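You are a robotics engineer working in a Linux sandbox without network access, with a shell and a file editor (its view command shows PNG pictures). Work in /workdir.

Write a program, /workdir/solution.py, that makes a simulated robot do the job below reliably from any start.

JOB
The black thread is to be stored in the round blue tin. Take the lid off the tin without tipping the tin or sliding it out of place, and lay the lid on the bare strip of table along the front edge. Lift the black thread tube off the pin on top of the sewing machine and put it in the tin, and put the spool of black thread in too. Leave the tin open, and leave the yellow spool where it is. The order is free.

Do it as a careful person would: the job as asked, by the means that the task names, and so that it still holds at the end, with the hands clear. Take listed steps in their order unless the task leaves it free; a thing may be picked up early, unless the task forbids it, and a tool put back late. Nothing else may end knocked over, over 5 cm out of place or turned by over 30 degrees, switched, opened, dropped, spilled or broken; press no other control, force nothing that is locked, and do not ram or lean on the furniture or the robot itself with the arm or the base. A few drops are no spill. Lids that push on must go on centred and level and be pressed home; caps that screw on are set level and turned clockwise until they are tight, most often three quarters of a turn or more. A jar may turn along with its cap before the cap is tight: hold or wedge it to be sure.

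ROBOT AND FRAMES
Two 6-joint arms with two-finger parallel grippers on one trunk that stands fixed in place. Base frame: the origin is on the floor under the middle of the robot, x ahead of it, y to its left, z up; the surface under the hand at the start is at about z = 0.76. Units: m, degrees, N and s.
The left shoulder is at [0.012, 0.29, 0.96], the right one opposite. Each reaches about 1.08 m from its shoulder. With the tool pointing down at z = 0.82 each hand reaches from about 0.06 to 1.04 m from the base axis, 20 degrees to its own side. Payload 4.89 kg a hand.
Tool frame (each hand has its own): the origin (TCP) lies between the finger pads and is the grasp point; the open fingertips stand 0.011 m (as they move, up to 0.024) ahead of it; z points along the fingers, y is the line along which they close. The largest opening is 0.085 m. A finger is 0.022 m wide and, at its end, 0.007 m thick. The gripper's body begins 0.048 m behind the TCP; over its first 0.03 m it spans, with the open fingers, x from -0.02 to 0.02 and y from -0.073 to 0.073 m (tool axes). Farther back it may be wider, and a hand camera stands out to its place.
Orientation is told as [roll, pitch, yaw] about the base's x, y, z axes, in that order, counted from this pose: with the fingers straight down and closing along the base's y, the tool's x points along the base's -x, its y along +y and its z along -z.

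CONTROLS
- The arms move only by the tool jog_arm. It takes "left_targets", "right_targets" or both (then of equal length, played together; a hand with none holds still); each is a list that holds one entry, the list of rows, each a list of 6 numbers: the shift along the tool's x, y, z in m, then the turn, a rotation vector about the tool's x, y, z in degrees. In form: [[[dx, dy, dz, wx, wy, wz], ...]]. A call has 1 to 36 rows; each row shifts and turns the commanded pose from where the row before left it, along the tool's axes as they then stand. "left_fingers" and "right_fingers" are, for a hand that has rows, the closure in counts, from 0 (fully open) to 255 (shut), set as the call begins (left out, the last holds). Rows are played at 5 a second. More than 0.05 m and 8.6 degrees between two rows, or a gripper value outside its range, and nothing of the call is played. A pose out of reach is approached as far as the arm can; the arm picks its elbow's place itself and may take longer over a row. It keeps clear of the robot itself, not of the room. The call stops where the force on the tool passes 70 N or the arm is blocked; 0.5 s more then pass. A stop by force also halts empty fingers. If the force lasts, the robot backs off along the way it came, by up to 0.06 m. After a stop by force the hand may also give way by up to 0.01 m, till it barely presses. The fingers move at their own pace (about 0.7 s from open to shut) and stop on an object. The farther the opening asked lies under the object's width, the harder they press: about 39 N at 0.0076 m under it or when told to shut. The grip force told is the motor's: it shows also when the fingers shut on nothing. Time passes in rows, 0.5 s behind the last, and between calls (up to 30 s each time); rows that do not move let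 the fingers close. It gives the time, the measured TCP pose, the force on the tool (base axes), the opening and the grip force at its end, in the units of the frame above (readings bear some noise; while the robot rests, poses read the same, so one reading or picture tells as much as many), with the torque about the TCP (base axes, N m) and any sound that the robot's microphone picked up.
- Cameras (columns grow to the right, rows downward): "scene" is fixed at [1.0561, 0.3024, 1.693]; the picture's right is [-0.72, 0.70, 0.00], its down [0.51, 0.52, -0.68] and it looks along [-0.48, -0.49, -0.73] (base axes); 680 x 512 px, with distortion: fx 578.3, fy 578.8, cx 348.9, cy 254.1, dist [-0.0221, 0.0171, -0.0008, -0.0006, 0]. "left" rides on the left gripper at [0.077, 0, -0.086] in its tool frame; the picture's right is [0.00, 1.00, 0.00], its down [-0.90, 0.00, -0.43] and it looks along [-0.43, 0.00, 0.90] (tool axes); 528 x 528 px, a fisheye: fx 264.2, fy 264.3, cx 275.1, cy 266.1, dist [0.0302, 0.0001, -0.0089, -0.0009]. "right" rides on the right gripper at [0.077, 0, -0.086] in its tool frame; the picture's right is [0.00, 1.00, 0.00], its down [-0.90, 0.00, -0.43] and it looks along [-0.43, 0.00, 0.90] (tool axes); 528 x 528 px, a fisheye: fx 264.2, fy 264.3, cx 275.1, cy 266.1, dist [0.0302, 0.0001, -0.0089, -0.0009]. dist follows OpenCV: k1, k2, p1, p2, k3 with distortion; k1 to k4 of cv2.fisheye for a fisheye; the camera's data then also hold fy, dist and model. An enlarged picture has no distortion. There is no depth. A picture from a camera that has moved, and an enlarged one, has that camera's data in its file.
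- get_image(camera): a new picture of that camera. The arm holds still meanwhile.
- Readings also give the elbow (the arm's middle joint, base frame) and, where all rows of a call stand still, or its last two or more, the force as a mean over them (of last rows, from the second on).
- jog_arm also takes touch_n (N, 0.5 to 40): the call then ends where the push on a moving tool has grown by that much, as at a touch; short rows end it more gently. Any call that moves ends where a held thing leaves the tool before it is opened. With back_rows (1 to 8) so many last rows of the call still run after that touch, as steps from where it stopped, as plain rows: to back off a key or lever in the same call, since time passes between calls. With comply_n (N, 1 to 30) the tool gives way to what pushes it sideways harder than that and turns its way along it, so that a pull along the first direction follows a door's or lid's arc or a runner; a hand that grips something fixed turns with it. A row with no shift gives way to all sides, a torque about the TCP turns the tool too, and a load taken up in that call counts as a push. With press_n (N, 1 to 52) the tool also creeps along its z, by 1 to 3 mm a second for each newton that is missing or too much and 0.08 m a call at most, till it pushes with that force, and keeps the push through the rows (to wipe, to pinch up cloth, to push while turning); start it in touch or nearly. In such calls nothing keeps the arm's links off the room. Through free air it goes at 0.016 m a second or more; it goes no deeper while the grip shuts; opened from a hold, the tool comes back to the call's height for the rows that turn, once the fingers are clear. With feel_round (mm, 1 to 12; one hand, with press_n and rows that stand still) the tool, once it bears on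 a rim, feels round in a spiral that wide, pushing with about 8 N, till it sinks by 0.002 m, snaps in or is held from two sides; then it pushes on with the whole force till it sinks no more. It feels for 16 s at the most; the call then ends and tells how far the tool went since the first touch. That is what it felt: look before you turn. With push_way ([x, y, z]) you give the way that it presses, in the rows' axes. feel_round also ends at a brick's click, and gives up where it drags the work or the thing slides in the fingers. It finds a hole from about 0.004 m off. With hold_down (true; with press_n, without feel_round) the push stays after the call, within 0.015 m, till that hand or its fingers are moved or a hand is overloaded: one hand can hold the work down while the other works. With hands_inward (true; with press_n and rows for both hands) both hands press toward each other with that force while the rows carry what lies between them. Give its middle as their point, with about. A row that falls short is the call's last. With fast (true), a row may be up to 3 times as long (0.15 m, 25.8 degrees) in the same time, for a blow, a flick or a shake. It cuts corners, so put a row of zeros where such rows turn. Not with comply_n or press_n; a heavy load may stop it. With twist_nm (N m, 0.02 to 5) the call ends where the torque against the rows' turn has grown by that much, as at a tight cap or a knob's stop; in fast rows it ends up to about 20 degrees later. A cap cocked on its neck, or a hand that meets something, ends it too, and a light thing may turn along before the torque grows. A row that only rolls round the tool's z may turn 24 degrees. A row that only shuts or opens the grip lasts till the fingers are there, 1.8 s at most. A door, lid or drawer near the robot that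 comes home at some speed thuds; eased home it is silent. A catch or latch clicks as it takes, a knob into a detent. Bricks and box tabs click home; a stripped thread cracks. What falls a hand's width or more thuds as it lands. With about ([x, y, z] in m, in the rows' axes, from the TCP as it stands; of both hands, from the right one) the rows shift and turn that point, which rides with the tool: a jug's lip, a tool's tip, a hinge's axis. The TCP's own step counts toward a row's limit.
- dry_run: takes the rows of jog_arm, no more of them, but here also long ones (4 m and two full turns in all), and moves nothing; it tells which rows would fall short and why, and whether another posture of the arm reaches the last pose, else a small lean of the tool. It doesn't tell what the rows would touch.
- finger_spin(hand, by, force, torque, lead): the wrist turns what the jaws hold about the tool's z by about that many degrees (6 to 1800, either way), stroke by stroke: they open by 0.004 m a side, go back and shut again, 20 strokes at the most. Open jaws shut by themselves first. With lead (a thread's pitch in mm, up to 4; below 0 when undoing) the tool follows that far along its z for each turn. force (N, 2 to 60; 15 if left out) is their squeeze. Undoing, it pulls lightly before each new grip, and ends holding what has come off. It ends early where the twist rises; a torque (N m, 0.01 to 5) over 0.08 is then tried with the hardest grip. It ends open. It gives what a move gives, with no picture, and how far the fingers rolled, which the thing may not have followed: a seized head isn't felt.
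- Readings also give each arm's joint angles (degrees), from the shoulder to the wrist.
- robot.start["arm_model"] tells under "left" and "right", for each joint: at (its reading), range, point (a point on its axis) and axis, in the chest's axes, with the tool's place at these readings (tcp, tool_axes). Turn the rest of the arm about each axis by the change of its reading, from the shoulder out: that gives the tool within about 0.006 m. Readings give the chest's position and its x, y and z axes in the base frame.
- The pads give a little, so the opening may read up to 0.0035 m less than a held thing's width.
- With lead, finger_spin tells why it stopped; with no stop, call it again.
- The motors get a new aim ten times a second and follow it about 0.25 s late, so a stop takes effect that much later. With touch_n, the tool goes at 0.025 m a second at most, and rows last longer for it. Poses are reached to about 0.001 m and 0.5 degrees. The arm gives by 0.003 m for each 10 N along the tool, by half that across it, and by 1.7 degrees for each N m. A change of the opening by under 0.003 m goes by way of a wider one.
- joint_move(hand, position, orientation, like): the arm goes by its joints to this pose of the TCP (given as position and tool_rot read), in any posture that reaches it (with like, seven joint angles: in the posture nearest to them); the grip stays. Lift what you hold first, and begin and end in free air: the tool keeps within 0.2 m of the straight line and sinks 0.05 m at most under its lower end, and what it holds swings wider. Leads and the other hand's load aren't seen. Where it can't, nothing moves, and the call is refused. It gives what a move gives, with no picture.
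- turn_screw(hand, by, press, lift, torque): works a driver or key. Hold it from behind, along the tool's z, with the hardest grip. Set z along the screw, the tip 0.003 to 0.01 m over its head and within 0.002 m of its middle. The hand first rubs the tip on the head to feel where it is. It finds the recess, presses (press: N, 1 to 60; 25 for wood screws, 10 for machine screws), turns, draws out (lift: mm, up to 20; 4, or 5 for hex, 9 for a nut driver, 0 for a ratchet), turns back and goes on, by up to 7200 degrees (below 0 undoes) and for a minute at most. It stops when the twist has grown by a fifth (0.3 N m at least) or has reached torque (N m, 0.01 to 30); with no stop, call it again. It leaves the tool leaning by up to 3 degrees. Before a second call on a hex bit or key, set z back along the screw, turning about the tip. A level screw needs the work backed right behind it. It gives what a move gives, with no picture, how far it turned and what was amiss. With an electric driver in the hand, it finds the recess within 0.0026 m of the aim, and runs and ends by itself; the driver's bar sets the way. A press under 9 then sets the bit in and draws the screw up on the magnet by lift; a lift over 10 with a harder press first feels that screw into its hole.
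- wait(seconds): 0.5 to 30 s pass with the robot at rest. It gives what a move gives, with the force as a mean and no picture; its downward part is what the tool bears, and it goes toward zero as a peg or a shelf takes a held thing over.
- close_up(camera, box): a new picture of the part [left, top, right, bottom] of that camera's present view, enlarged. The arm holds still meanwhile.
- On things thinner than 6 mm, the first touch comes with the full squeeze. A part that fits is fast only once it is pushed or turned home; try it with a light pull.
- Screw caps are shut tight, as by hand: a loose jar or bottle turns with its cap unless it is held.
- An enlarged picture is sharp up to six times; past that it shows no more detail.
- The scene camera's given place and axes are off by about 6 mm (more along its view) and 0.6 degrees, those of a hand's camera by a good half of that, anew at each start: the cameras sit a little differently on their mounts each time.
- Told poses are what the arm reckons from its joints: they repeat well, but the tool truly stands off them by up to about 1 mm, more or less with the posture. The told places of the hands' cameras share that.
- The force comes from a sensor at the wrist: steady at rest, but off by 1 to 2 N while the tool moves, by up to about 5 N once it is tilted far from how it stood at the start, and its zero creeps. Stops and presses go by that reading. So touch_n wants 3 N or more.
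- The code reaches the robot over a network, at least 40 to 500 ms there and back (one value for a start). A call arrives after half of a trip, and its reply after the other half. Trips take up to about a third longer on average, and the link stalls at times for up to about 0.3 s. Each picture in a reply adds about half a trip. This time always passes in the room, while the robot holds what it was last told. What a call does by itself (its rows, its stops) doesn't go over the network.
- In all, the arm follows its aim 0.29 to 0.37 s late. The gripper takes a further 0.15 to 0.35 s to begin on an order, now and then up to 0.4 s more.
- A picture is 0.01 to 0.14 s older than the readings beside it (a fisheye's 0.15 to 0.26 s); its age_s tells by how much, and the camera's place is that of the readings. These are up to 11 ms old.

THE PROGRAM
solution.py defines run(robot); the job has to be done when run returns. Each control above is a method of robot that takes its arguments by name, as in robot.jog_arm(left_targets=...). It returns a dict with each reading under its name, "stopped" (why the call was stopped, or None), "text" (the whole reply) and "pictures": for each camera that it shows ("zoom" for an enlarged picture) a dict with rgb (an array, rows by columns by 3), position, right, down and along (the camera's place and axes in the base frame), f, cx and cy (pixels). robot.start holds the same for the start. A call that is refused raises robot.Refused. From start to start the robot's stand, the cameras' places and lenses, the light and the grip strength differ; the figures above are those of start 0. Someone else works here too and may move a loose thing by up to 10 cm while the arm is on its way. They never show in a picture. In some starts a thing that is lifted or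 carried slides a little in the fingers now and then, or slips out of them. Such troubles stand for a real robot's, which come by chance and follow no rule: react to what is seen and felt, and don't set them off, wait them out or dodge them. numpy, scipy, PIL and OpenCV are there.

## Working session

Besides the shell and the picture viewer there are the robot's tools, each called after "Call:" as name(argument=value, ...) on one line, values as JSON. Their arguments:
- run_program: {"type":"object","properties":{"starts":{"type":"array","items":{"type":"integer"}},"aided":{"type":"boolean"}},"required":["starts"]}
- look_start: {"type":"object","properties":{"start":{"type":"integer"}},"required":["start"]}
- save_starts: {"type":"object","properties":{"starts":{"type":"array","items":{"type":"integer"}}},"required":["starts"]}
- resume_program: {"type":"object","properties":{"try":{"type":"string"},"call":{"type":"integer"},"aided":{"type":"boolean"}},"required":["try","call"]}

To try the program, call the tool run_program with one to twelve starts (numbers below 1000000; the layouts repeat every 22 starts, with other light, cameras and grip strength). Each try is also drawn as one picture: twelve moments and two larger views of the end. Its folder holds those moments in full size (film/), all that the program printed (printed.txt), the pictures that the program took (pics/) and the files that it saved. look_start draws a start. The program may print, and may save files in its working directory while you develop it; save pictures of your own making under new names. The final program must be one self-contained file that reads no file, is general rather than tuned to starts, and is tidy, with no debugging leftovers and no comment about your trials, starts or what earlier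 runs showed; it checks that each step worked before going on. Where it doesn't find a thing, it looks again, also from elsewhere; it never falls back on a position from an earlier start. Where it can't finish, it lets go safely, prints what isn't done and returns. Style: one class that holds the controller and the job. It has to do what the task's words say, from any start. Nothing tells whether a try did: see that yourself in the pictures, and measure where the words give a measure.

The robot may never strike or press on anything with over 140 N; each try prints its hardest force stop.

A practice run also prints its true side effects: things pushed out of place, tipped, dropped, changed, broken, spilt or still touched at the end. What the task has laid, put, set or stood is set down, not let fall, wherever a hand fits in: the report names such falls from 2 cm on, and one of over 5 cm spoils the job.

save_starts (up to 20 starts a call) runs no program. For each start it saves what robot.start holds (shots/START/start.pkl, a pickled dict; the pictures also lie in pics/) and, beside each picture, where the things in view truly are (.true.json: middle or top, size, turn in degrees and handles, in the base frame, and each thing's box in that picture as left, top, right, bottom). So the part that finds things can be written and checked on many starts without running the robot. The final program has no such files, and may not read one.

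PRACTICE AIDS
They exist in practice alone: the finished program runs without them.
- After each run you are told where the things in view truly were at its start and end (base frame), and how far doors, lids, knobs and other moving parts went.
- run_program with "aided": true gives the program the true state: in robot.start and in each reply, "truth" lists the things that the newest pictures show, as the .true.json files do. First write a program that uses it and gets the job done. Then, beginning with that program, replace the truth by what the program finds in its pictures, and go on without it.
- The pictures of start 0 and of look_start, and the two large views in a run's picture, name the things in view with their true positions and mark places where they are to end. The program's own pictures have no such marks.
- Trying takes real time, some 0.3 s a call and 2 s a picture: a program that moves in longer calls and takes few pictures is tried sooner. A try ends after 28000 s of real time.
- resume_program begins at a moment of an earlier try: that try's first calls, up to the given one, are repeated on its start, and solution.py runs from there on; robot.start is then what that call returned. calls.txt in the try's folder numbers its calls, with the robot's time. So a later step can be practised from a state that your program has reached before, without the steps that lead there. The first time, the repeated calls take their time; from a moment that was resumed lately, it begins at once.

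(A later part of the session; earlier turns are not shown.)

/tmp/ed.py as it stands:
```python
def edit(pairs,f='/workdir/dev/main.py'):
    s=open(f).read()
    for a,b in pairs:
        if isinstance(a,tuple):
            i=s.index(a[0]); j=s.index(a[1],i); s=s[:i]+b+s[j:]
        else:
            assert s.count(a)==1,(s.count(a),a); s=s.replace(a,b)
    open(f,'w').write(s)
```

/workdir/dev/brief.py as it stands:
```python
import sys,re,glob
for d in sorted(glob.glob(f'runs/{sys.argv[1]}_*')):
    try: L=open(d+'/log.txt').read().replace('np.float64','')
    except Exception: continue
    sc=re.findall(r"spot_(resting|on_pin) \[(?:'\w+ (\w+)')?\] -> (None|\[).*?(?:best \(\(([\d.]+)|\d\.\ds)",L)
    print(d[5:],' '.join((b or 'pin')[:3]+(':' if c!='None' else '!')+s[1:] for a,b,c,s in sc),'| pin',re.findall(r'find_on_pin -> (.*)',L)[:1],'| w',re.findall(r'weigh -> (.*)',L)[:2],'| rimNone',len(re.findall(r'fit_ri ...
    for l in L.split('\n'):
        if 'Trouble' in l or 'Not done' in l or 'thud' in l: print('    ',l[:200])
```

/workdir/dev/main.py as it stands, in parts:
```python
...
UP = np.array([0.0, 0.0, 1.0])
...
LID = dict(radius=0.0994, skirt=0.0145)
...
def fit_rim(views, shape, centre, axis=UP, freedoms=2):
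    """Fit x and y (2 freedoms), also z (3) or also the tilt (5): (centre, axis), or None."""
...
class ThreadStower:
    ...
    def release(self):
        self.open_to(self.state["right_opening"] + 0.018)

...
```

```bash
cd /workdir && cat > /tmp/e10.py <<'E'
import sys; sys.path.insert(0,'/tmp')
from ed import edit
edit([
('''            if lid and np.abs(heights[[0, -1]] - lid[0][2]).min() < 0.005:  # at these heights it lies level
                lid = fit_rim(views, LID, lid[0], freedoms=3) or (lid[0], UP)
''','''            if lid and lid[1][2] > np.cos(np.radians(8)) and np.abs(heights[[0, -1]] - lid[0][2]).min() < 0.005:
                lid = fit_rim(views, LID, lid[0], freedoms=3) or (lid[0], UP)  # level on the table or on the tin
'''),
('''        if abs(centre[2] - self.tin[2]) < 0.005:''','''        if axis[2] == 1 and abs(centre[2] - self.tin[2]) < 0.005:'''),
('''        self.handled[self.held] = "set down"
        self.release()
''','''        self.release(self.held)
'''),
('''    def release(self):
''','''    def release(self, name):
        self.handled[name] = "set down"
'''),
("            self.release()\n","            self.release(holding)\n"),
])
E
python /tmp/e10.py; awk 'length>120' dev/main.py; cat dev/main.py dev/trace.py > solution.py; python -c "import solution"; rm -f log.txt; python dev/brief.py 015 | cut -c1-330
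```

```text
015_start300 pin:.92 pin:.96 tub! tub:.93 spo:.87 spo:.94 spo:.84 tub!.39 tub:.93 spo:.88 | pin ['[0.9417, -0.1201, 0.9625]'] | w ['-0.1', '1.61'] | rimNone 0 | touch ['0.8035', '0.8035', '0.7884', '0.7884', '0.7931', '0.7928']
015_start301 pin:.94 pin:.94 tub! tub:.9 spo:.86 spo:.92 spo:.85 tub!.39 tub:.92 spo:.86 | pin ['[0.9928, -0.1168, 0.9638]'] | w ['-0.05', '1.66'] | rimNone 0 | touch ['0.803', '0.803', '0.7887', '0.7887', '0.7931', '0.7931']
015_start302 pin:.95 pin:.97 tub:.87 spo:.88 spo:.93 spo:.87 tub:.85 spo:.88 | pin ['[0.8882, -0.1187, 0.963]'] | w ['-0.35', '1.42'] | rimNone 0 | touch ['0.8058', '0.8058', '0.7886', '0.7886', '0.7922', '0.7921']
015_start303 pin:.94 pin:.97 tub! tub:.92 spo:.86 spo:.92 spo:.81 tub:.8 spo:.84 | pin ['[0.9393, -0.1206, 0.9622]'] | w ['-0.23', '1.06'] | rimNone 0 | touch ['0.8041', '0.8041', '0.7883', '0.7882', '0.7925', '0.7925', '0.917', '0.8041', '0.8041', '0.9196']
     PRINT Trouble: the lid slipped out of the fingers.
     PRINT Trouble: the lid slipped out of the fingers.
     PRINT Not done: the lid is not on the front strip.
015_start304 pin:.97 pin:.97 tub:.82 spo:.89 spo:.94 spo:.8 tub:.83 spo:.79 | pin ['[0.8867, -0.118, 0.9635]'] | w ['0.18', '1.48'] | rimNone 0 | touch ['0.8023', '0.8023', '0.7895', '0.7895', '0.7935', '0.7935']
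015_start305 pin:.96 pin:.97 tub!.35 tub:.94 spo:.89 spo:.94 spo:.84 tub!.4 tub:.92 spo:.85 | pin ['[0.9368, -0.1192, 0.9642]'] | w ['-0.54', '1.46'] | rimNone 0 | touch ['0.8122', '0.8111', '0.8092', '0.8067', '0.8043', '0.8042', '0.7882', '0.7882', '0.7927', '0.7925']
015_start306 pin:.95 pin:.97 tub! tub:.92 spo:.88 spo:.93 spo:.85 tub!.41 tub:.92 spo:.86 | pin ['[0.938, -0.1191, 0.9638]'] | w ['-0.21', '1.36'] | rimNone 0 | touch ['0.8032', '0.8032', '0.7888', '0.7888', '0.7927', '0.7926']
015_start307 pin:.95 pin:.95 tub! tub:.93 spo:.86 spo:.94 spo:.85 tub!.4 tub:.93 spo:.85 | pin ['[0.943, -0.118, 0.9615]'] | w ['-0.62', '0.72'] | rimNone 0 | touch ['0.8172', '0.8169', '0.7882', '0.7882', '0.7922', '0.7923']
015_start308 pin:.96 pin:.97 tub!.4 tub:.91 spo:.87 spo:.93 spo:.84 tub:.86 spo:.83 | pin ['[0.9869, -0.1185, 0.9627]'] | w ['-0.33', '1.48'] | rimNone 0 | touch ['0.8034', '0.8034', '0.7893', '0.7893', '0.7924', '0.7925']
015_start309 pin:.95 pin:.97 tub:.87 spo:.89 spo:.92 spo:.8 tub:.88 spo:.84 | pin ['[0.8874, -0.1183, 0.9631]'] | w ['-0.69', '0.48'] | rimNone 0 | touch ['0.8024', '0.8024', '0.7893', '0.7893', '0.792', '0.792']
015_start310 pin:.93 pin:.96 tub! tub:.92 spo:.88 spo:.93 spo:.83 tub!.45 tub:.92 spo:.82 | pin ['[0.9392, -0.1186, 0.9647]'] | w ['-0.12', '1.68'] | rimNone 0 | touch ['0.8028', '0.8027', '0.7885', '0.7885', '0.7932', '0.7932']
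015_start311 pin:.96 pin:.96 tub:.86 spo:.88 spo:.92 spo:.88 tub:.85 spo:.88 | pin ['[0.9882, -0.1175, 0.9621]'] | w ['-0.93', '1.3'] | rimNone 0 | touch ['0.8082', '0.8082', '0.788', '0.788', '0.7917', '0.7917']
```

Call:
run_program(starts=[312,313,314,315,316,317,318,319,320,321,322,323])

```text
start 312: the program ran to its end; ended at 204 s after 105 calls; force stops 0; side effects: none; picture: runs/016_start312/film.png
truly, at the start (base frame, m): trimmings tin middle [0.455, -0.14, 0.802], turned -90.0 degrees; thread tube middle [0.889, -0.118, 0.965], turned -90.0 degrees; thread spool middle [0.475, 0.11, 0.781], turned -90.0 degrees; lid middle [0.455, -0.14, 0.848], turned -90.0 degrees
truly, at the end (base frame, m): trimmings tin middle [0.455, -0.14, 0.802], turned -90.0 degrees; thread tube middle [0.454, -0.171, 0.77], turned 180.0 degrees; thread spool middle [0.457, -0.105, 0.785], turned 0.0 degrees; lid middle [0.454, -0.408, 0.777], turned -92.0 degrees; pink cloth scrap middle [0.642, -0.358, 0.761], its own corners [[0.588, -0.426, 0.76], [0.689, -0.432, 0.765], [0.697, -0.293, 0.761], [0.597, -0.285, 0.761]], 100% lying open; stitch length lever middle [0.845, -0.254, 0.878], slid to 0.008 (shut 0.0, open 0.045)
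truly, parts that move: stitch length lever slides from 0 (shut) to 45 (open) mm: 8 at the start, 8 to 8 on the way, 8 at the end; hand wheel turns from 0 (shut) to 360 (open) degrees: 0 at the start, 0 to 0 on the way, 0 at the end; winder spindle turns from 0 (shut) to 360 (open) degrees: 0 at the start, 0 to 0 on the way, 0 at the end; motor pedal turns from 0 (shut) to 12 (open) degrees: -0 at the start, -0 to -0 on the way, -0 at the end; bobbin winder latch slides from 0 (shut) to 8 (open) mm: 0 at the start, 0 to 0 on the way, 0 at the end; winder tyre turns from 0 (shut) to 360 (open) degrees: 0 at the start, 0 to 0 on the way, 0 at the end; foot pressure knob turns from 0 (shut) to 300 (open) degrees: 0 at the start, 0 to 0 on the way, 0 at the end; thread take-up lever slides from -8 (shut) to 20 (open) mm: -0.2 at the start, -0.2 to -0.2 on the way, -0.2 at the end
Done: the lid is set down on the front strip.
Done: the thread tube is set down in the tin.
Done: the black spool is set down in the tin.

start 313: the program ran to its end; ended at 220 s after 105 calls; force stops 0; side effects: none; picture: runs/016_start313/film.png
truly, at the start (base frame, m): trimmings tin middle [0.505, -0.14, 0.802], turned -90.0 degrees; thread tube middle [0.939, -0.118, 0.965], turned -90.0 degrees; thread spool middle [0.525, 0.11, 0.781], turned -90.0 degrees; lid middle [0.505, -0.14, 0.848], turned -90.0 degrees
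truly, at the end (base frame, m): trimmings tin middle [0.505, -0.139, 0.802], turned -90.0 degrees; thread tube middle [0.504, -0.173, 0.77], turned 180.0 degrees; thread spool middle [0.506, -0.103, 0.785], turned 0.0 degrees; lid middle [0.51, -0.405, 0.777], turned -89.0 degrees; pink cloth scrap middle [0.692, -0.358, 0.761], its own corners [[0.638, -0.426, 0.76], [0.739, -0.432, 0.765], [0.747, -0.293, 0.761], [0.647, -0.285, 0.761]], 100% lying open; stitch length lever middle [0.895, -0.254, 0.878], slid to 0.008 (shut 0.0, open 0.045)
truly, parts that move: stitch length lever slides from 0 (shut) to 45 (open) mm: 8 at the start, 8 to 8 on the way, 8 at the end; motor pedal turns from 0 (shut) to 12 (open) degrees: -0 at the start, -0 to -0 on the way, -0 at the end; hand wheel turns from 0 (shut) to 360 (open) degrees: 0 at the start, 0 to 0 on the way, 0 at the end; winder spindle turns from 0 (shut) to 360 (open) degrees: 0 at the start, 0 to 0 on the way, 0 at the end; bobbin winder latch slides from 0 (shut) to 8 (open) mm: 0 at the start, 0 to 0 on the way, 0 at the end; thread take-up lever slides from -8 (shut) to 20 (open) mm: -0.2 at the start, -0.2 to -0.2 on the way, -0.2 at the end; foot pressure knob turns from 0 (shut) to 300 (open) degrees: 0 at the start, 0 to 0 on the way, 0 at the end; thread tension dial turns from 0 (shut) to 240 (open) degrees: 120 at the start, 120 to 120 on the way, 120 at the end
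Done: the lid is set down on the front strip.
Done: the thread tube is set down in the tin.
Done: the black spool is set down in the tin.

start 314: the program ran to its end; ended at 203 s after 103 calls; force stops 0; side effects: none; picture: runs/016_start314/film.png
truly, at the start (base frame, m): trimmings tin middle [0.555, -0.14, 0.802], turned -90.0 degrees; thread tube middle [0.989, -0.118, 0.965], turned -90.0 degrees; thread spool middle [0.575, 0.11, 0.781], turned -90.0 degrees; lid middle [0.555, -0.14, 0.848], turned -90.0 degrees
truly, at the end (base frame, m): trimmings tin middle [0.555, -0.14, 0.802], turned -90.0 degrees; thread tube middle [0.559, -0.171, 0.77], turned 180.0 degrees; thread spool middle [0.555, -0.105, 0.785], turned 0.0 degrees; lid middle [0.555, -0.407, 0.777], turned -90.0 degrees; pink cloth scrap middle [0.742, -0.358, 0.761], its own corners [[0.688, -0.426, 0.76], [0.789, -0.432, 0.765], [0.797, -0.293, 0.761], [0.697, -0.285, 0.761]], 100% lying open; stitch length lever middle [0.945, -0.254, 0.878], slid to 0.008 (shut 0.0, open 0.045)
truly, parts that move: stitch length lever slides from 0 (shut) to 45 (open) mm: 8 at the start, 8 to 8 on the way, 8 at the end; hand wheel turns from 0 (shut) to 360 (open) degrees: 0 at the start, 0 to 0 on the way, 0 at the end; motor pedal turns from 0 (shut) to 12 (open) degrees: -0 at the start, -0 to -0 on the way, -0 at the end; winder spindle turns from 0 (shut) to 360 (open) degrees: 0 at the start, 0 to 0 on the way, 0 at the end; bobbin winder latch slides from 0 (shut) to 8 (open) mm: 0 at the start, 0 to 0 on the way, 0 at the end; winder tyre turns from 0 (shut) to 360 (open) degrees: 0 at the start, 0 to 0 on the way, 0 at the end; foot pressure knob turns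 from 0 (shut) to 300 (open) degrees: 0 at the start, 0 to 0 on the way, 0 at the end; thread take-up lever slides from -8 (shut) to 20 (open) mm: -0.2 at the start, -0.2 to -0.2 on the way, -0.2 at the end
Done: the lid is set down on the front strip.
Done: the thread tube is set down in the tin.
Done: the black spool is set down in the tin.

start 315: the program ran to its end; ended at 202 s after 101 calls; force stops 0; side effects: none; picture: runs/016_start315/film.png
truly, at the start (base frame, m): trimmings tin middle [0.455, -0.14, 0.802], turned -90.0 degrees; thread tube middle [0.889, -0.118, 0.965], turned -90.0 degrees; thread spool middle [0.475, 0.11, 0.781], turned -90.0 degrees; thread spool middle [0.435, 0.23, 0.781], turned -90.0 degrees; lid middle [0.455, -0.14, 0.848], turned -90.0 degrees; foot pressure knob middle [0.9, -0.037, 0.967], turned to 0.0 degrees (shut 0.0, open 300.0)
truly, at the end (base frame, m): trimmings tin middle [0.455, -0.139, 0.802], turned -90.0 degrees; thread tube middle [0.458, -0.172, 0.77], turned 180.0 degrees; thread spool middle [0.455, -0.103, 0.785], turned 0.0 degrees; lid middle [0.455, -0.407, 0.777], turned -93.0 degrees; pink cloth scrap middle [0.642, -0.358, 0.761], its own corners [[0.588, -0.425, 0.76], [0.69, -0.432, 0.765], [0.697, -0.292, 0.761], [0.597, -0.285, 0.761]], 100% lying open; stitch length lever middle [0.845, -0.253, 0.878], slid to 0.008 (shut 0.0, open 0.045)
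truly, parts that move: foot pressure knob turns from 0 (shut) to 300 (open) degrees: 0 at the start, 0 to 0 on the way, 0 at the end; stitch length lever slides from 0 (shut) to 45 (open) mm: 8 at the start, 8 to 8 on the way, 8 at the end; hand wheel turns from 0 (shut) to 360 (open) degrees: 0 at the start, 0 to 0 on the way, 0 at the end; motor pedal turns from 0 (shut) to 12 (open) degrees: -0 at the start, -0 to -0 on the way, -0 at the end; bobbin winder latch slides from 0 (shut) to 8 (open) mm: 0 at the start, 0 to 0 on the way, 0 at the end; thread tension dial turns from 0 (shut) to 240 (open) degrees: 120 at the start, 120 to 120 on the way, 120 at the end; needle bar slides from -2 (shut) to 32 (open) mm: -0.2 at the start, -0.2 to -0.2 on the way, -0.2 at the end; thread take-up lever slides from -8 (shut) to 20 (open) mm: -0.2 at the start, -0.2 to -0.2 on the way, -0.2 at the end
Done: the lid is set down on the front strip.
Done: the thread tube is set down in the tin.
Done: the black spool is set down in the tin.

start 316: the program ran to its end; ended at 200 s after 103 calls; force stops 0; side effects: none; picture: runs/016_start316/film.png
truly, at the start (base frame, m): trimmings tin middle [0.505, -0.14, 0.802], turned -90.0 degrees; thread tube middle [0.939, -0.118, 0.965], turned -90.0 degrees; thread spool middle [0.525, 0.11, 0.781], turned -90.0 degrees; lid middle [0.505, -0.14, 0.848], turned -90.0 degrees
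truly, at the end (base frame, m): trimmings tin middle [0.505, -0.14, 0.802], turned -90.0 degrees; thread tube middle [0.506, -0.173, 0.77], turned 180.0 degrees; thread spool middle [0.507, -0.105, 0.785], turned 0.0 degrees; lid middle [0.503, -0.405, 0.777], turned -90.0 degrees; pink cloth scrap middle [0.692, -0.358, 0.761], its own corners [[0.638, -0.426, 0.76], [0.739, -0.432, 0.765], [0.747, -0.293, 0.761], [0.647, -0.285, 0.761]], 100% lying open; stitch length lever middle [0.895, -0.254, 0.878], slid to 0.008 (shut 0.0, open 0.045)
truly, parts that move: stitch length lever slides from 0 (shut) to 45 (open) mm: 8 at the start, 8 to 8 on the way, 8 at the end; foot pressure knob turns from 0 (shut) to 300 (open) degrees: 0 at the start, 0 to 0 on the way, 0 at the end; thread tension dial turns from 0 (shut) to 240 (open) degrees: 120 at the start, 120 to 120 on the way, 120 at the end; needle bar slides from -2 (shut) to 32 (open) mm: -0.2 at the start, -0.2 to -0.2 on the way, -0.2 at the end; thread take-up lever slides from -8 (shut) to 20 (open) mm: -0.2 at the start, -0.2 to -0.2 on the way, -0.2 at the end; hand wheel turns from 0 (shut) to 360 (open) degrees: 0 at the start, 0 to 0 on the way, 0 at the end; bobbin winder latch slides from 0 (shut) to 8 (open) mm: 0 at the start, 0 to 0 on the way, 0 at the end; winder spindle turns from 0 (shut) to 360 (open) degrees: 0 at the start, 0 to 0 on the way, 0 at the end
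Done: the lid is set down on the front strip.
Done: the thread tube is set down in the tin.
Done: the black spool is set down in the tin.

start 317: the program ran to its end; ended at 245 s after 105 calls; force stops 0; side effects: none; picture: runs/016_start317/film.png
truly, at the start (base frame, m): trimmings tin middle [0.555, -0.14, 0.802], turned -90.0 degrees; thread tube middle [0.989, -0.118, 0.965], turned -90.0 degrees; thread spool middle [0.575, 0.11, 0.781], turned -90.0 degrees; lid middle [0.555, -0.14, 0.848], turned -90.0 degrees
truly, at the end (base frame, m): trimmings tin middle [0.555, -0.139, 0.802], turned -90.0 degrees; thread tube middle [0.558, -0.173, 0.77], turned -180.0 degrees; thread spool middle [0.556, -0.103, 0.785], turned 0.0 degrees; lid middle [0.561, -0.413, 0.777], turned -90.0 degrees; pink cloth scrap middle [0.742, -0.358, 0.761], its own corners [[0.688, -0.426, 0.76], [0.789, -0.432, 0.765], [0.797, -0.293, 0.761], [0.697, -0.285, 0.761]], 100% lying open; stitch length lever middle [0.945, -0.254, 0.878], slid to 0.008 (shut 0.0, open 0.045)
truly, parts that move: stitch length lever slides from 0 (shut) to 45 (open) mm: 8 at the start, 8 to 8 on the way, 8 at the end; hand wheel turns from 0 (shut) to 360 (open) degrees: 0 at the start, 0 to 0 on the way, 0 at the end; motor pedal turns from 0 (shut) to 12 (open) degrees: -0 at the start, -0 to -0 on the way, -0 at the end; winder spindle turns from 0 (shut) to 360 (open) degrees: 0 at the start, 0 to 0 on the way, 0 at the end; bobbin winder latch slides from 0 (shut) to 8 (open) mm: 0 at the start, 0 to 0 on the way, 0 at the end; winder tyre turns from 0 (shut) to 360 (open) degrees: 0 at the start, 0 to 0 on the way, 0 at the end; thread take-up lever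 slides from -8 (shut) to 20 (open) mm: -0.2 at the start, -0.2 to -0.2 on the way, -0.2 at the end; foot pressure knob turns from 0 (shut) to 300 (open) degrees: 0 at the start, 0 to 0 on the way, 0 at the end
Done: the lid is set down on the front strip.
Done: the thread tube is set down in the tin.
Done: the black spool is set down in the tin.

start 318: the program ran to its end; ended at 238 s after 101 calls; force stops 0; side effects: none; picture: runs/016_start318/film.png
truly, at the start (base frame, m): trimmings tin middle [0.455, -0.14, 0.802], turned -90.0 degrees; thread tube middle [0.889, -0.118, 0.965], turned -90.0 degrees; thread spool middle [0.475, 0.11, 0.781], turned -90.0 degrees; lid middle [0.455, -0.14, 0.848], turned -90.0 degrees; thread spool middle [0.435, 0.23, 0.781], turned -90.0 degrees
truly, at the end (base frame, m): trimmings tin middle [0.455, -0.141, 0.802], turned -90.0 degrees; thread tube middle [0.459, -0.173, 0.77], turned -180.0 degrees; thread spool middle [0.456, -0.107, 0.785], turned 0.0 degrees; lid middle [0.454, -0.408, 0.777], turned -90.0 degrees; pink cloth scrap middle [0.642, -0.358, 0.761], its own corners [[0.588, -0.426, 0.76], [0.689, -0.432, 0.765], [0.697, -0.293, 0.761], [0.597, -0.285, 0.761]], 100% lying open; stitch length lever middle [0.845, -0.254, 0.878], slid to 0.008 (shut 0.0, open 0.045)
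truly, parts that move: stitch length lever slides from 0 (shut) to 45 (open) mm: 8 at the start, 8 to 8 on the way, 8 at the end; hand wheel turns from 0 (shut) to 360 (open) degrees: 0 at the start, 0 to 0 on the way, 0 at the end; motor pedal turns from 0 (shut) to 12 (open) degrees: -0 at the start, -0 to -0 on the way, -0 at the end; winder spindle turns from 0 (shut) to 360 (open) degrees: 0 at the start, 0 to 0 on the way, 0 at the end; bobbin winder latch slides from 0 (shut) to 8 (open) mm: 0 at the start, 0 to 0 on the way, 0 at the end; winder tyre turns from 0 (shut) to 360 (open) degrees: 0 at the start, 0 to 0 on the way, 0 at the end; foot pressure knob turns from 0 (shut) to 300 (open) degrees: 0 at the start, 0 to 0 on the way, 0 at the end; thread take-up lever slides from -8 (shut) to 20 (open) mm: -0.2 at the start, -0.2 to -0.2 on the way, -0.2 at the end
Done: the lid is set down on the front strip.
Done: the thread tube is set down in the tin.
Done: the black spool is set down in the tin.

start 319: the program ran to its end; ended at 237 s after 101 calls; force stops 0; side effects: none; picture: runs/016_start319/film.png
truly, at the start (base frame, m): trimmings tin middle [0.505, -0.14, 0.802], turned -90.0 degrees; thread tube middle [0.939, -0.118, 0.965], turned -90.0 degrees; thread spool middle [0.525, 0.11, 0.781], turned -90.0 degrees; thread spool middle [0.485, 0.23, 0.781], turned -90.0 degrees; lid middle [0.505, -0.14, 0.848], turned -90.0 degrees
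truly, at the end (base frame, m): trimmings tin middle [0.505, -0.139, 0.802], turned -90.0 degrees; thread tube middle [0.504, -0.17, 0.77], turned 180.0 degrees; thread spool middle [0.506, -0.104, 0.785], turned 0.0 degrees; lid middle [0.502, -0.407, 0.777], turned -90.0 degrees; pink cloth scrap middle [0.692, -0.358, 0.761], its own corners [[0.638, -0.426, 0.76], [0.739, -0.432, 0.765], [0.747, -0.293, 0.761], [0.647, -0.285, 0.761]], 100% lying open; stitch length lever middle [0.895, -0.254, 0.878], slid to 0.008 (shut 0.0, open 0.045)
truly, parts that move: stitch length lever slides from 0 (shut) to 45 (open) mm: 8 at the start, 8 to 8 on the way, 8 at the end; motor pedal turns from 0 (shut) to 12 (open) degrees: -0 at the start, -0 to -0 on the way, -0 at the end; hand wheel turns from 0 (shut) to 360 (open) degrees: 0 at the start, 0 to 0 on the way, 0 at the end; winder spindle turns from 0 (shut) to 360 (open) degrees: 0 at the start, 0 to 0 on the way, 0 at the end; bobbin winder latch slides from 0 (shut) to 8 (open) mm: 0 at the start, 0 to 0 on the way, 0 at the end; foot pressure knob turns from 0 (shut) to 300 (open) degrees: 0 at the start, 0 to 0 on the way, 0 at the end; thread tension dial turns from 0 (shut) to 240 (open) degrees: 120 at the start, 120 to 120 on the way, 120 at the end; needle bar slides from -2 (shut) to 32 (open) mm: -0.2 at the start, -0.2 to -0.2 on the way, -0.2 at the end
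Done: the lid is set down on the front strip.
Done: the thread tube is set down in the tin.
Done: the black spool is set down in the tin.

start 320: the program ran to its end; ended at 195 s after 101 calls; force stops 0; side effects: none; picture: runs/016_start320/film.png
truly, at the start (base frame, m): trimmings tin middle [0.555, -0.14, 0.802], turned -90.0 degrees; thread tube middle [0.989, -0.118, 0.965], turned -90.0 degrees; thread spool middle [0.575, 0.11, 0.781], turned -90.0 degrees; lid middle [0.555, -0.14, 0.848], turned -90.0 degrees; thread spool middle [0.535, 0.23, 0.781], turned -90.0 degrees
truly, at the end (base frame, m): trimmings tin middle [0.555, -0.14, 0.802], turned -90.0 degrees; thread tube middle [0.557, -0.172, 0.77], turned 180.0 degrees; thread spool middle [0.554, -0.107, 0.785], turned 0.0 degrees; lid middle [0.553, -0.404, 0.777], turned -90.0 degrees; pink cloth scrap middle [0.742, -0.358, 0.761], its own corners [[0.688, -0.426, 0.76], [0.789, -0.432, 0.765], [0.797, -0.293, 0.761], [0.697, -0.285, 0.761]], 100% lying open; stitch length lever middle [0.945, -0.254, 0.878], slid to 0.008 (shut 0.0, open 0.045)
truly, parts that move: stitch length lever slides from 0 (shut) to 45 (open) mm: 8 at the start, 8 to 8 on the way, 8 at the end; motor pedal turns from 0 (shut) to 12 (open) degrees: -0 at the start, -0 to -0 on the way, -0 at the end; hand wheel turns from 0 (shut) to 360 (open) degrees: 0 at the start, 0 to 0 on the way, 0 at the end; foot pressure knob turns from 0 (shut) to 300 (open) degrees: 0 at the start, 0 to 0 on the way, 0 at the end; thread tension dial turns from 0 (shut) to 240 (open) degrees: 120 at the start, 120 to 120 on the way, 120 at the end; needle bar slides from -2 (shut) to 32 (open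) mm: -0.2 at the start, -0.2 to -0.2 on the way, -0.2 at the end; thread take-up lever slides from -8 (shut) to 20 (open) mm: -0.2 at the start, -0.2 to -0.2 on the way, -0.2 at the end; bobbin winder latch slides from 0 (shut) to 8 (open) mm: 0 at the start, 0 to 0 on the way, 0 at the end
Done: the lid is set down on the front strip.
Done: the thread tube is set down in the tin.
Done: the black spool is set down in the tin.

start 321: the program ran to its end; ended at 203 s after 101 calls; force stops 0; side effects: none; picture: runs/016_start321/film.png
truly, at the start (base frame, m): trimmings tin middle [0.455, -0.14, 0.802], turned -90.0 degrees; thread tube middle [0.889, -0.118, 0.965], turned -90.0 degrees; thread spool middle [0.475, 0.11, 0.781], turned -90.0 degrees; lid middle [0.455, -0.14, 0.848], turned -90.0 degrees; thread spool middle [0.435, 0.23, 0.781], turned -90.0 degrees; pink cloth scrap middle [0.642, -0.358, 0.761], its own corners [[0.588, -0.426, 0.76], [0.689, -0.432, 0.765], [0.697, -0.293, 0.761], [0.597, -0.285, 0.761]], 100% lying open; blue denim patch middle [0.637, -0.495, 0.762], its own corners [[0.59, -0.553, 0.761], [0.674, -0.553, 0.763], [0.682, -0.438, 0.761], [0.599, -0.439, 0.762]], 100% lying open; motor pedal middle [0.764, -0.48, 0.796], turned to -0.0 degrees (shut 0.0, open 12.0)
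truly, at the end (base frame, m): trimmings tin middle [0.455, -0.142, 0.802], turned -90.0 degrees; thread tube middle [0.447, -0.177, 0.77], turned -180.0 degrees; thread spool middle [0.456, -0.105, 0.785], turned 0.0 degrees; lid middle [0.458, -0.407, 0.777], turned -90.0 degrees; pink cloth scrap middle [0.642, -0.358, 0.761], its own corners [[0.588, -0.426, 0.76], [0.689, -0.432, 0.765], [0.697, -0.293, 0.761], [0.597, -0.285, 0.761]], 100% lying open; stitch length lever middle [0.845, -0.254, 0.878], slid to 0.008 (shut 0.0, open 0.045)
truly, parts that move: motor pedal turns from 0 (shut) to 12 (open) degrees: -0 at the start, -0 to -0 on the way, -0 at the end; hand wheel turns from 0 (shut) to 360 (open) degrees: 0 at the start, 0 to 0 on the way, 0 at the end; stitch length lever slides from 0 (shut) to 45 (open) mm: 8 at the start, 8 to 8 on the way, 8 at the end; thread take-up lever slides from -8 (shut) to 20 (open) mm: -0.2 at the start, -0.2 to -0.2 on the way, -0.2 at the end; foot pressure knob turns from 0 (shut) to 300 (open) degrees: 0 at the start, 0 to 0 on the way, 0 at the end; thread tension dial turns from 0 (shut) to 240 (open) degrees: 120 at the start, 120 to 120 on the way, 120 at the end; needle bar slides from -2 (shut) to 32 (open) mm: -0.2 at the start, -0.2 to -0.2 on the way, -0.2 at the end; bobbin winder latch slides from 0 (shut) to 8 (open) mm: 0 at the start, 0 to 0 on the way, 0 at the end
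Done: the lid is set down on the front strip.
Done: the thread tube is set down in the tin.
Done: the black spool is set down in the tin.

start 322: the program ran to its end; ended at 267 s after 136 calls; force stops 0; side effects: none; picture: runs/016_start322/film.png
truly, at the start (base frame, m): trimmings tin middle [0.505, -0.14, 0.802], turned -90.0 degrees; thread tube middle [0.939, -0.118, 0.965], turned -90.0 degrees; thread spool middle [0.525, 0.11, 0.781], turned -90.0 degrees; lid middle [0.505, -0.14, 0.848], turned -90.0 degrees; thread spool middle [0.485, 0.23, 0.781], turned -90.0 degrees
truly, at the end (base frame, m): trimmings tin middle [0.505, -0.14, 0.802], turned -90.0 degrees; thread tube middle [0.506, -0.173, 0.77], turned 180.0 degrees; thread spool middle [0.507, -0.108, 0.785], turned 6.0 degrees; lid middle [0.505, -0.409, 0.777], turned -90.0 degrees; pink cloth scrap middle [0.692, -0.358, 0.761], its own corners [[0.638, -0.425, 0.76], [0.74, -0.432, 0.765], [0.747, -0.292, 0.761], [0.647, -0.285, 0.761]], 100% lying open; stitch length lever middle [0.895, -0.253, 0.878], slid to 0.008 (shut 0.0, open 0.045)
truly, parts that move: motor pedal turns from 0 (shut) to 12 (open) degrees: -0 at the start, -0 to -0 on the way, -0 at the end; stitch length lever slides from 0 (shut) to 45 (open) mm: 8 at the start, 8 to 8 on the way, 8 at the end; hand wheel turns from 0 (shut) to 360 (open) degrees: 0 at the start, 0 to 0 on the way, 0 at the end; foot pressure knob turns from 0 (shut) to 300 (open) degrees: 0 at the start, 0 to 0 on the way, 0 at the end; thread tension dial turns from 0 (shut) to 240 (open) degrees: 120 at the start, 120 to 120 on the way, 120 at the end; needle bar slides from -2 (shut) to 32 (open)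 mm: -0.2 at the start, -0.2 to -0.2 on the way, -0.2 at the end; thread take-up lever slides from -8 (shut) to 20 (open) mm: -0.2 at the start, -0.2 to -0.2 on the way, -0.2 at the end; bobbin winder latch slides from 0 (shut) to 8 (open) mm: 0 at the start, 0 to 0 on the way, 0 at the end
Trouble: the thread tube slipped out of the fingers.
Done: the lid is set down on the front strip.
Done: the thread tube is set down in the tin.
Done: the black spool is set down in the tin.

start 323: the program ran to its end; ended at 216 s after 105 calls; force stops 0; side effects: none; picture: runs/016_start323/film.png
truly, at the start (base frame, m): trimmings tin middle [0.555, -0.14, 0.802], turned -90.0 degrees; thread tube middle [0.989, -0.118, 0.965], turned -90.0 degrees; thread spool middle [0.575, 0.11, 0.781], turned -90.0 degrees; lid middle [0.555, -0.14, 0.848], turned -90.0 degrees
truly, at the end (base frame, m): trimmings tin middle [0.555, -0.14, 0.802], turned -90.0 degrees; thread tube middle [0.556, -0.175, 0.77], turned 180.0 degrees; thread spool middle [0.556, -0.104, 0.785], turned 0.0 degrees; lid middle [0.558, -0.409, 0.777], turned -90.0 degrees; pink cloth scrap middle [0.742, -0.358, 0.761], its own corners [[0.688, -0.426, 0.76], [0.789, -0.432, 0.765], [0.797, -0.293, 0.761], [0.697, -0.285, 0.761]], 100% lying open; stitch length lever middle [0.945, -0.254, 0.878], slid to 0.008 (shut 0.0, open 0.045)
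truly, parts that move: motor pedal turns from 0 (shut) to 12 (open) degrees: -0 at the start, -0 to -0 on the way, -0 at the end; stitch length lever slides from 0 (shut) to 45 (open) mm: 8 at the start, 8 to 8 on the way, 8 at the end; foot pressure knob turns from 0 (shut) to 300 (open) degrees: 0 at the start, 0 to 0 on the way, 0 at the end; thread tension dial turns from 0 (shut) to 240 (open) degrees: 120 at the start, 120 to 120 on the way, 120 at the end; needle bar slides from -2 (shut) to 32 (open) mm: -0.2 at the start, -0.2 to -0.2 on the way, -0.2 at the end; thread take-up lever slides from -8 (shut) to 20 (open) mm: -0.2 at the start, -0.2 to -0.2 on the way, -0.2 at the end; hand wheel turns from 0 (shut) to 360 (open) degrees: 0 at the start, 0 to 0 on the way, 0 at the end; bobbin winder latch slides from 0 (shut) to 8 (open) mm: 0 at the start, 0 to 0 on the way, 0 at the end
Done: the lid is set down on the front strip.
Done: the thread tube is set down in the tin.
Done: the black spool is set down in the tin.
```

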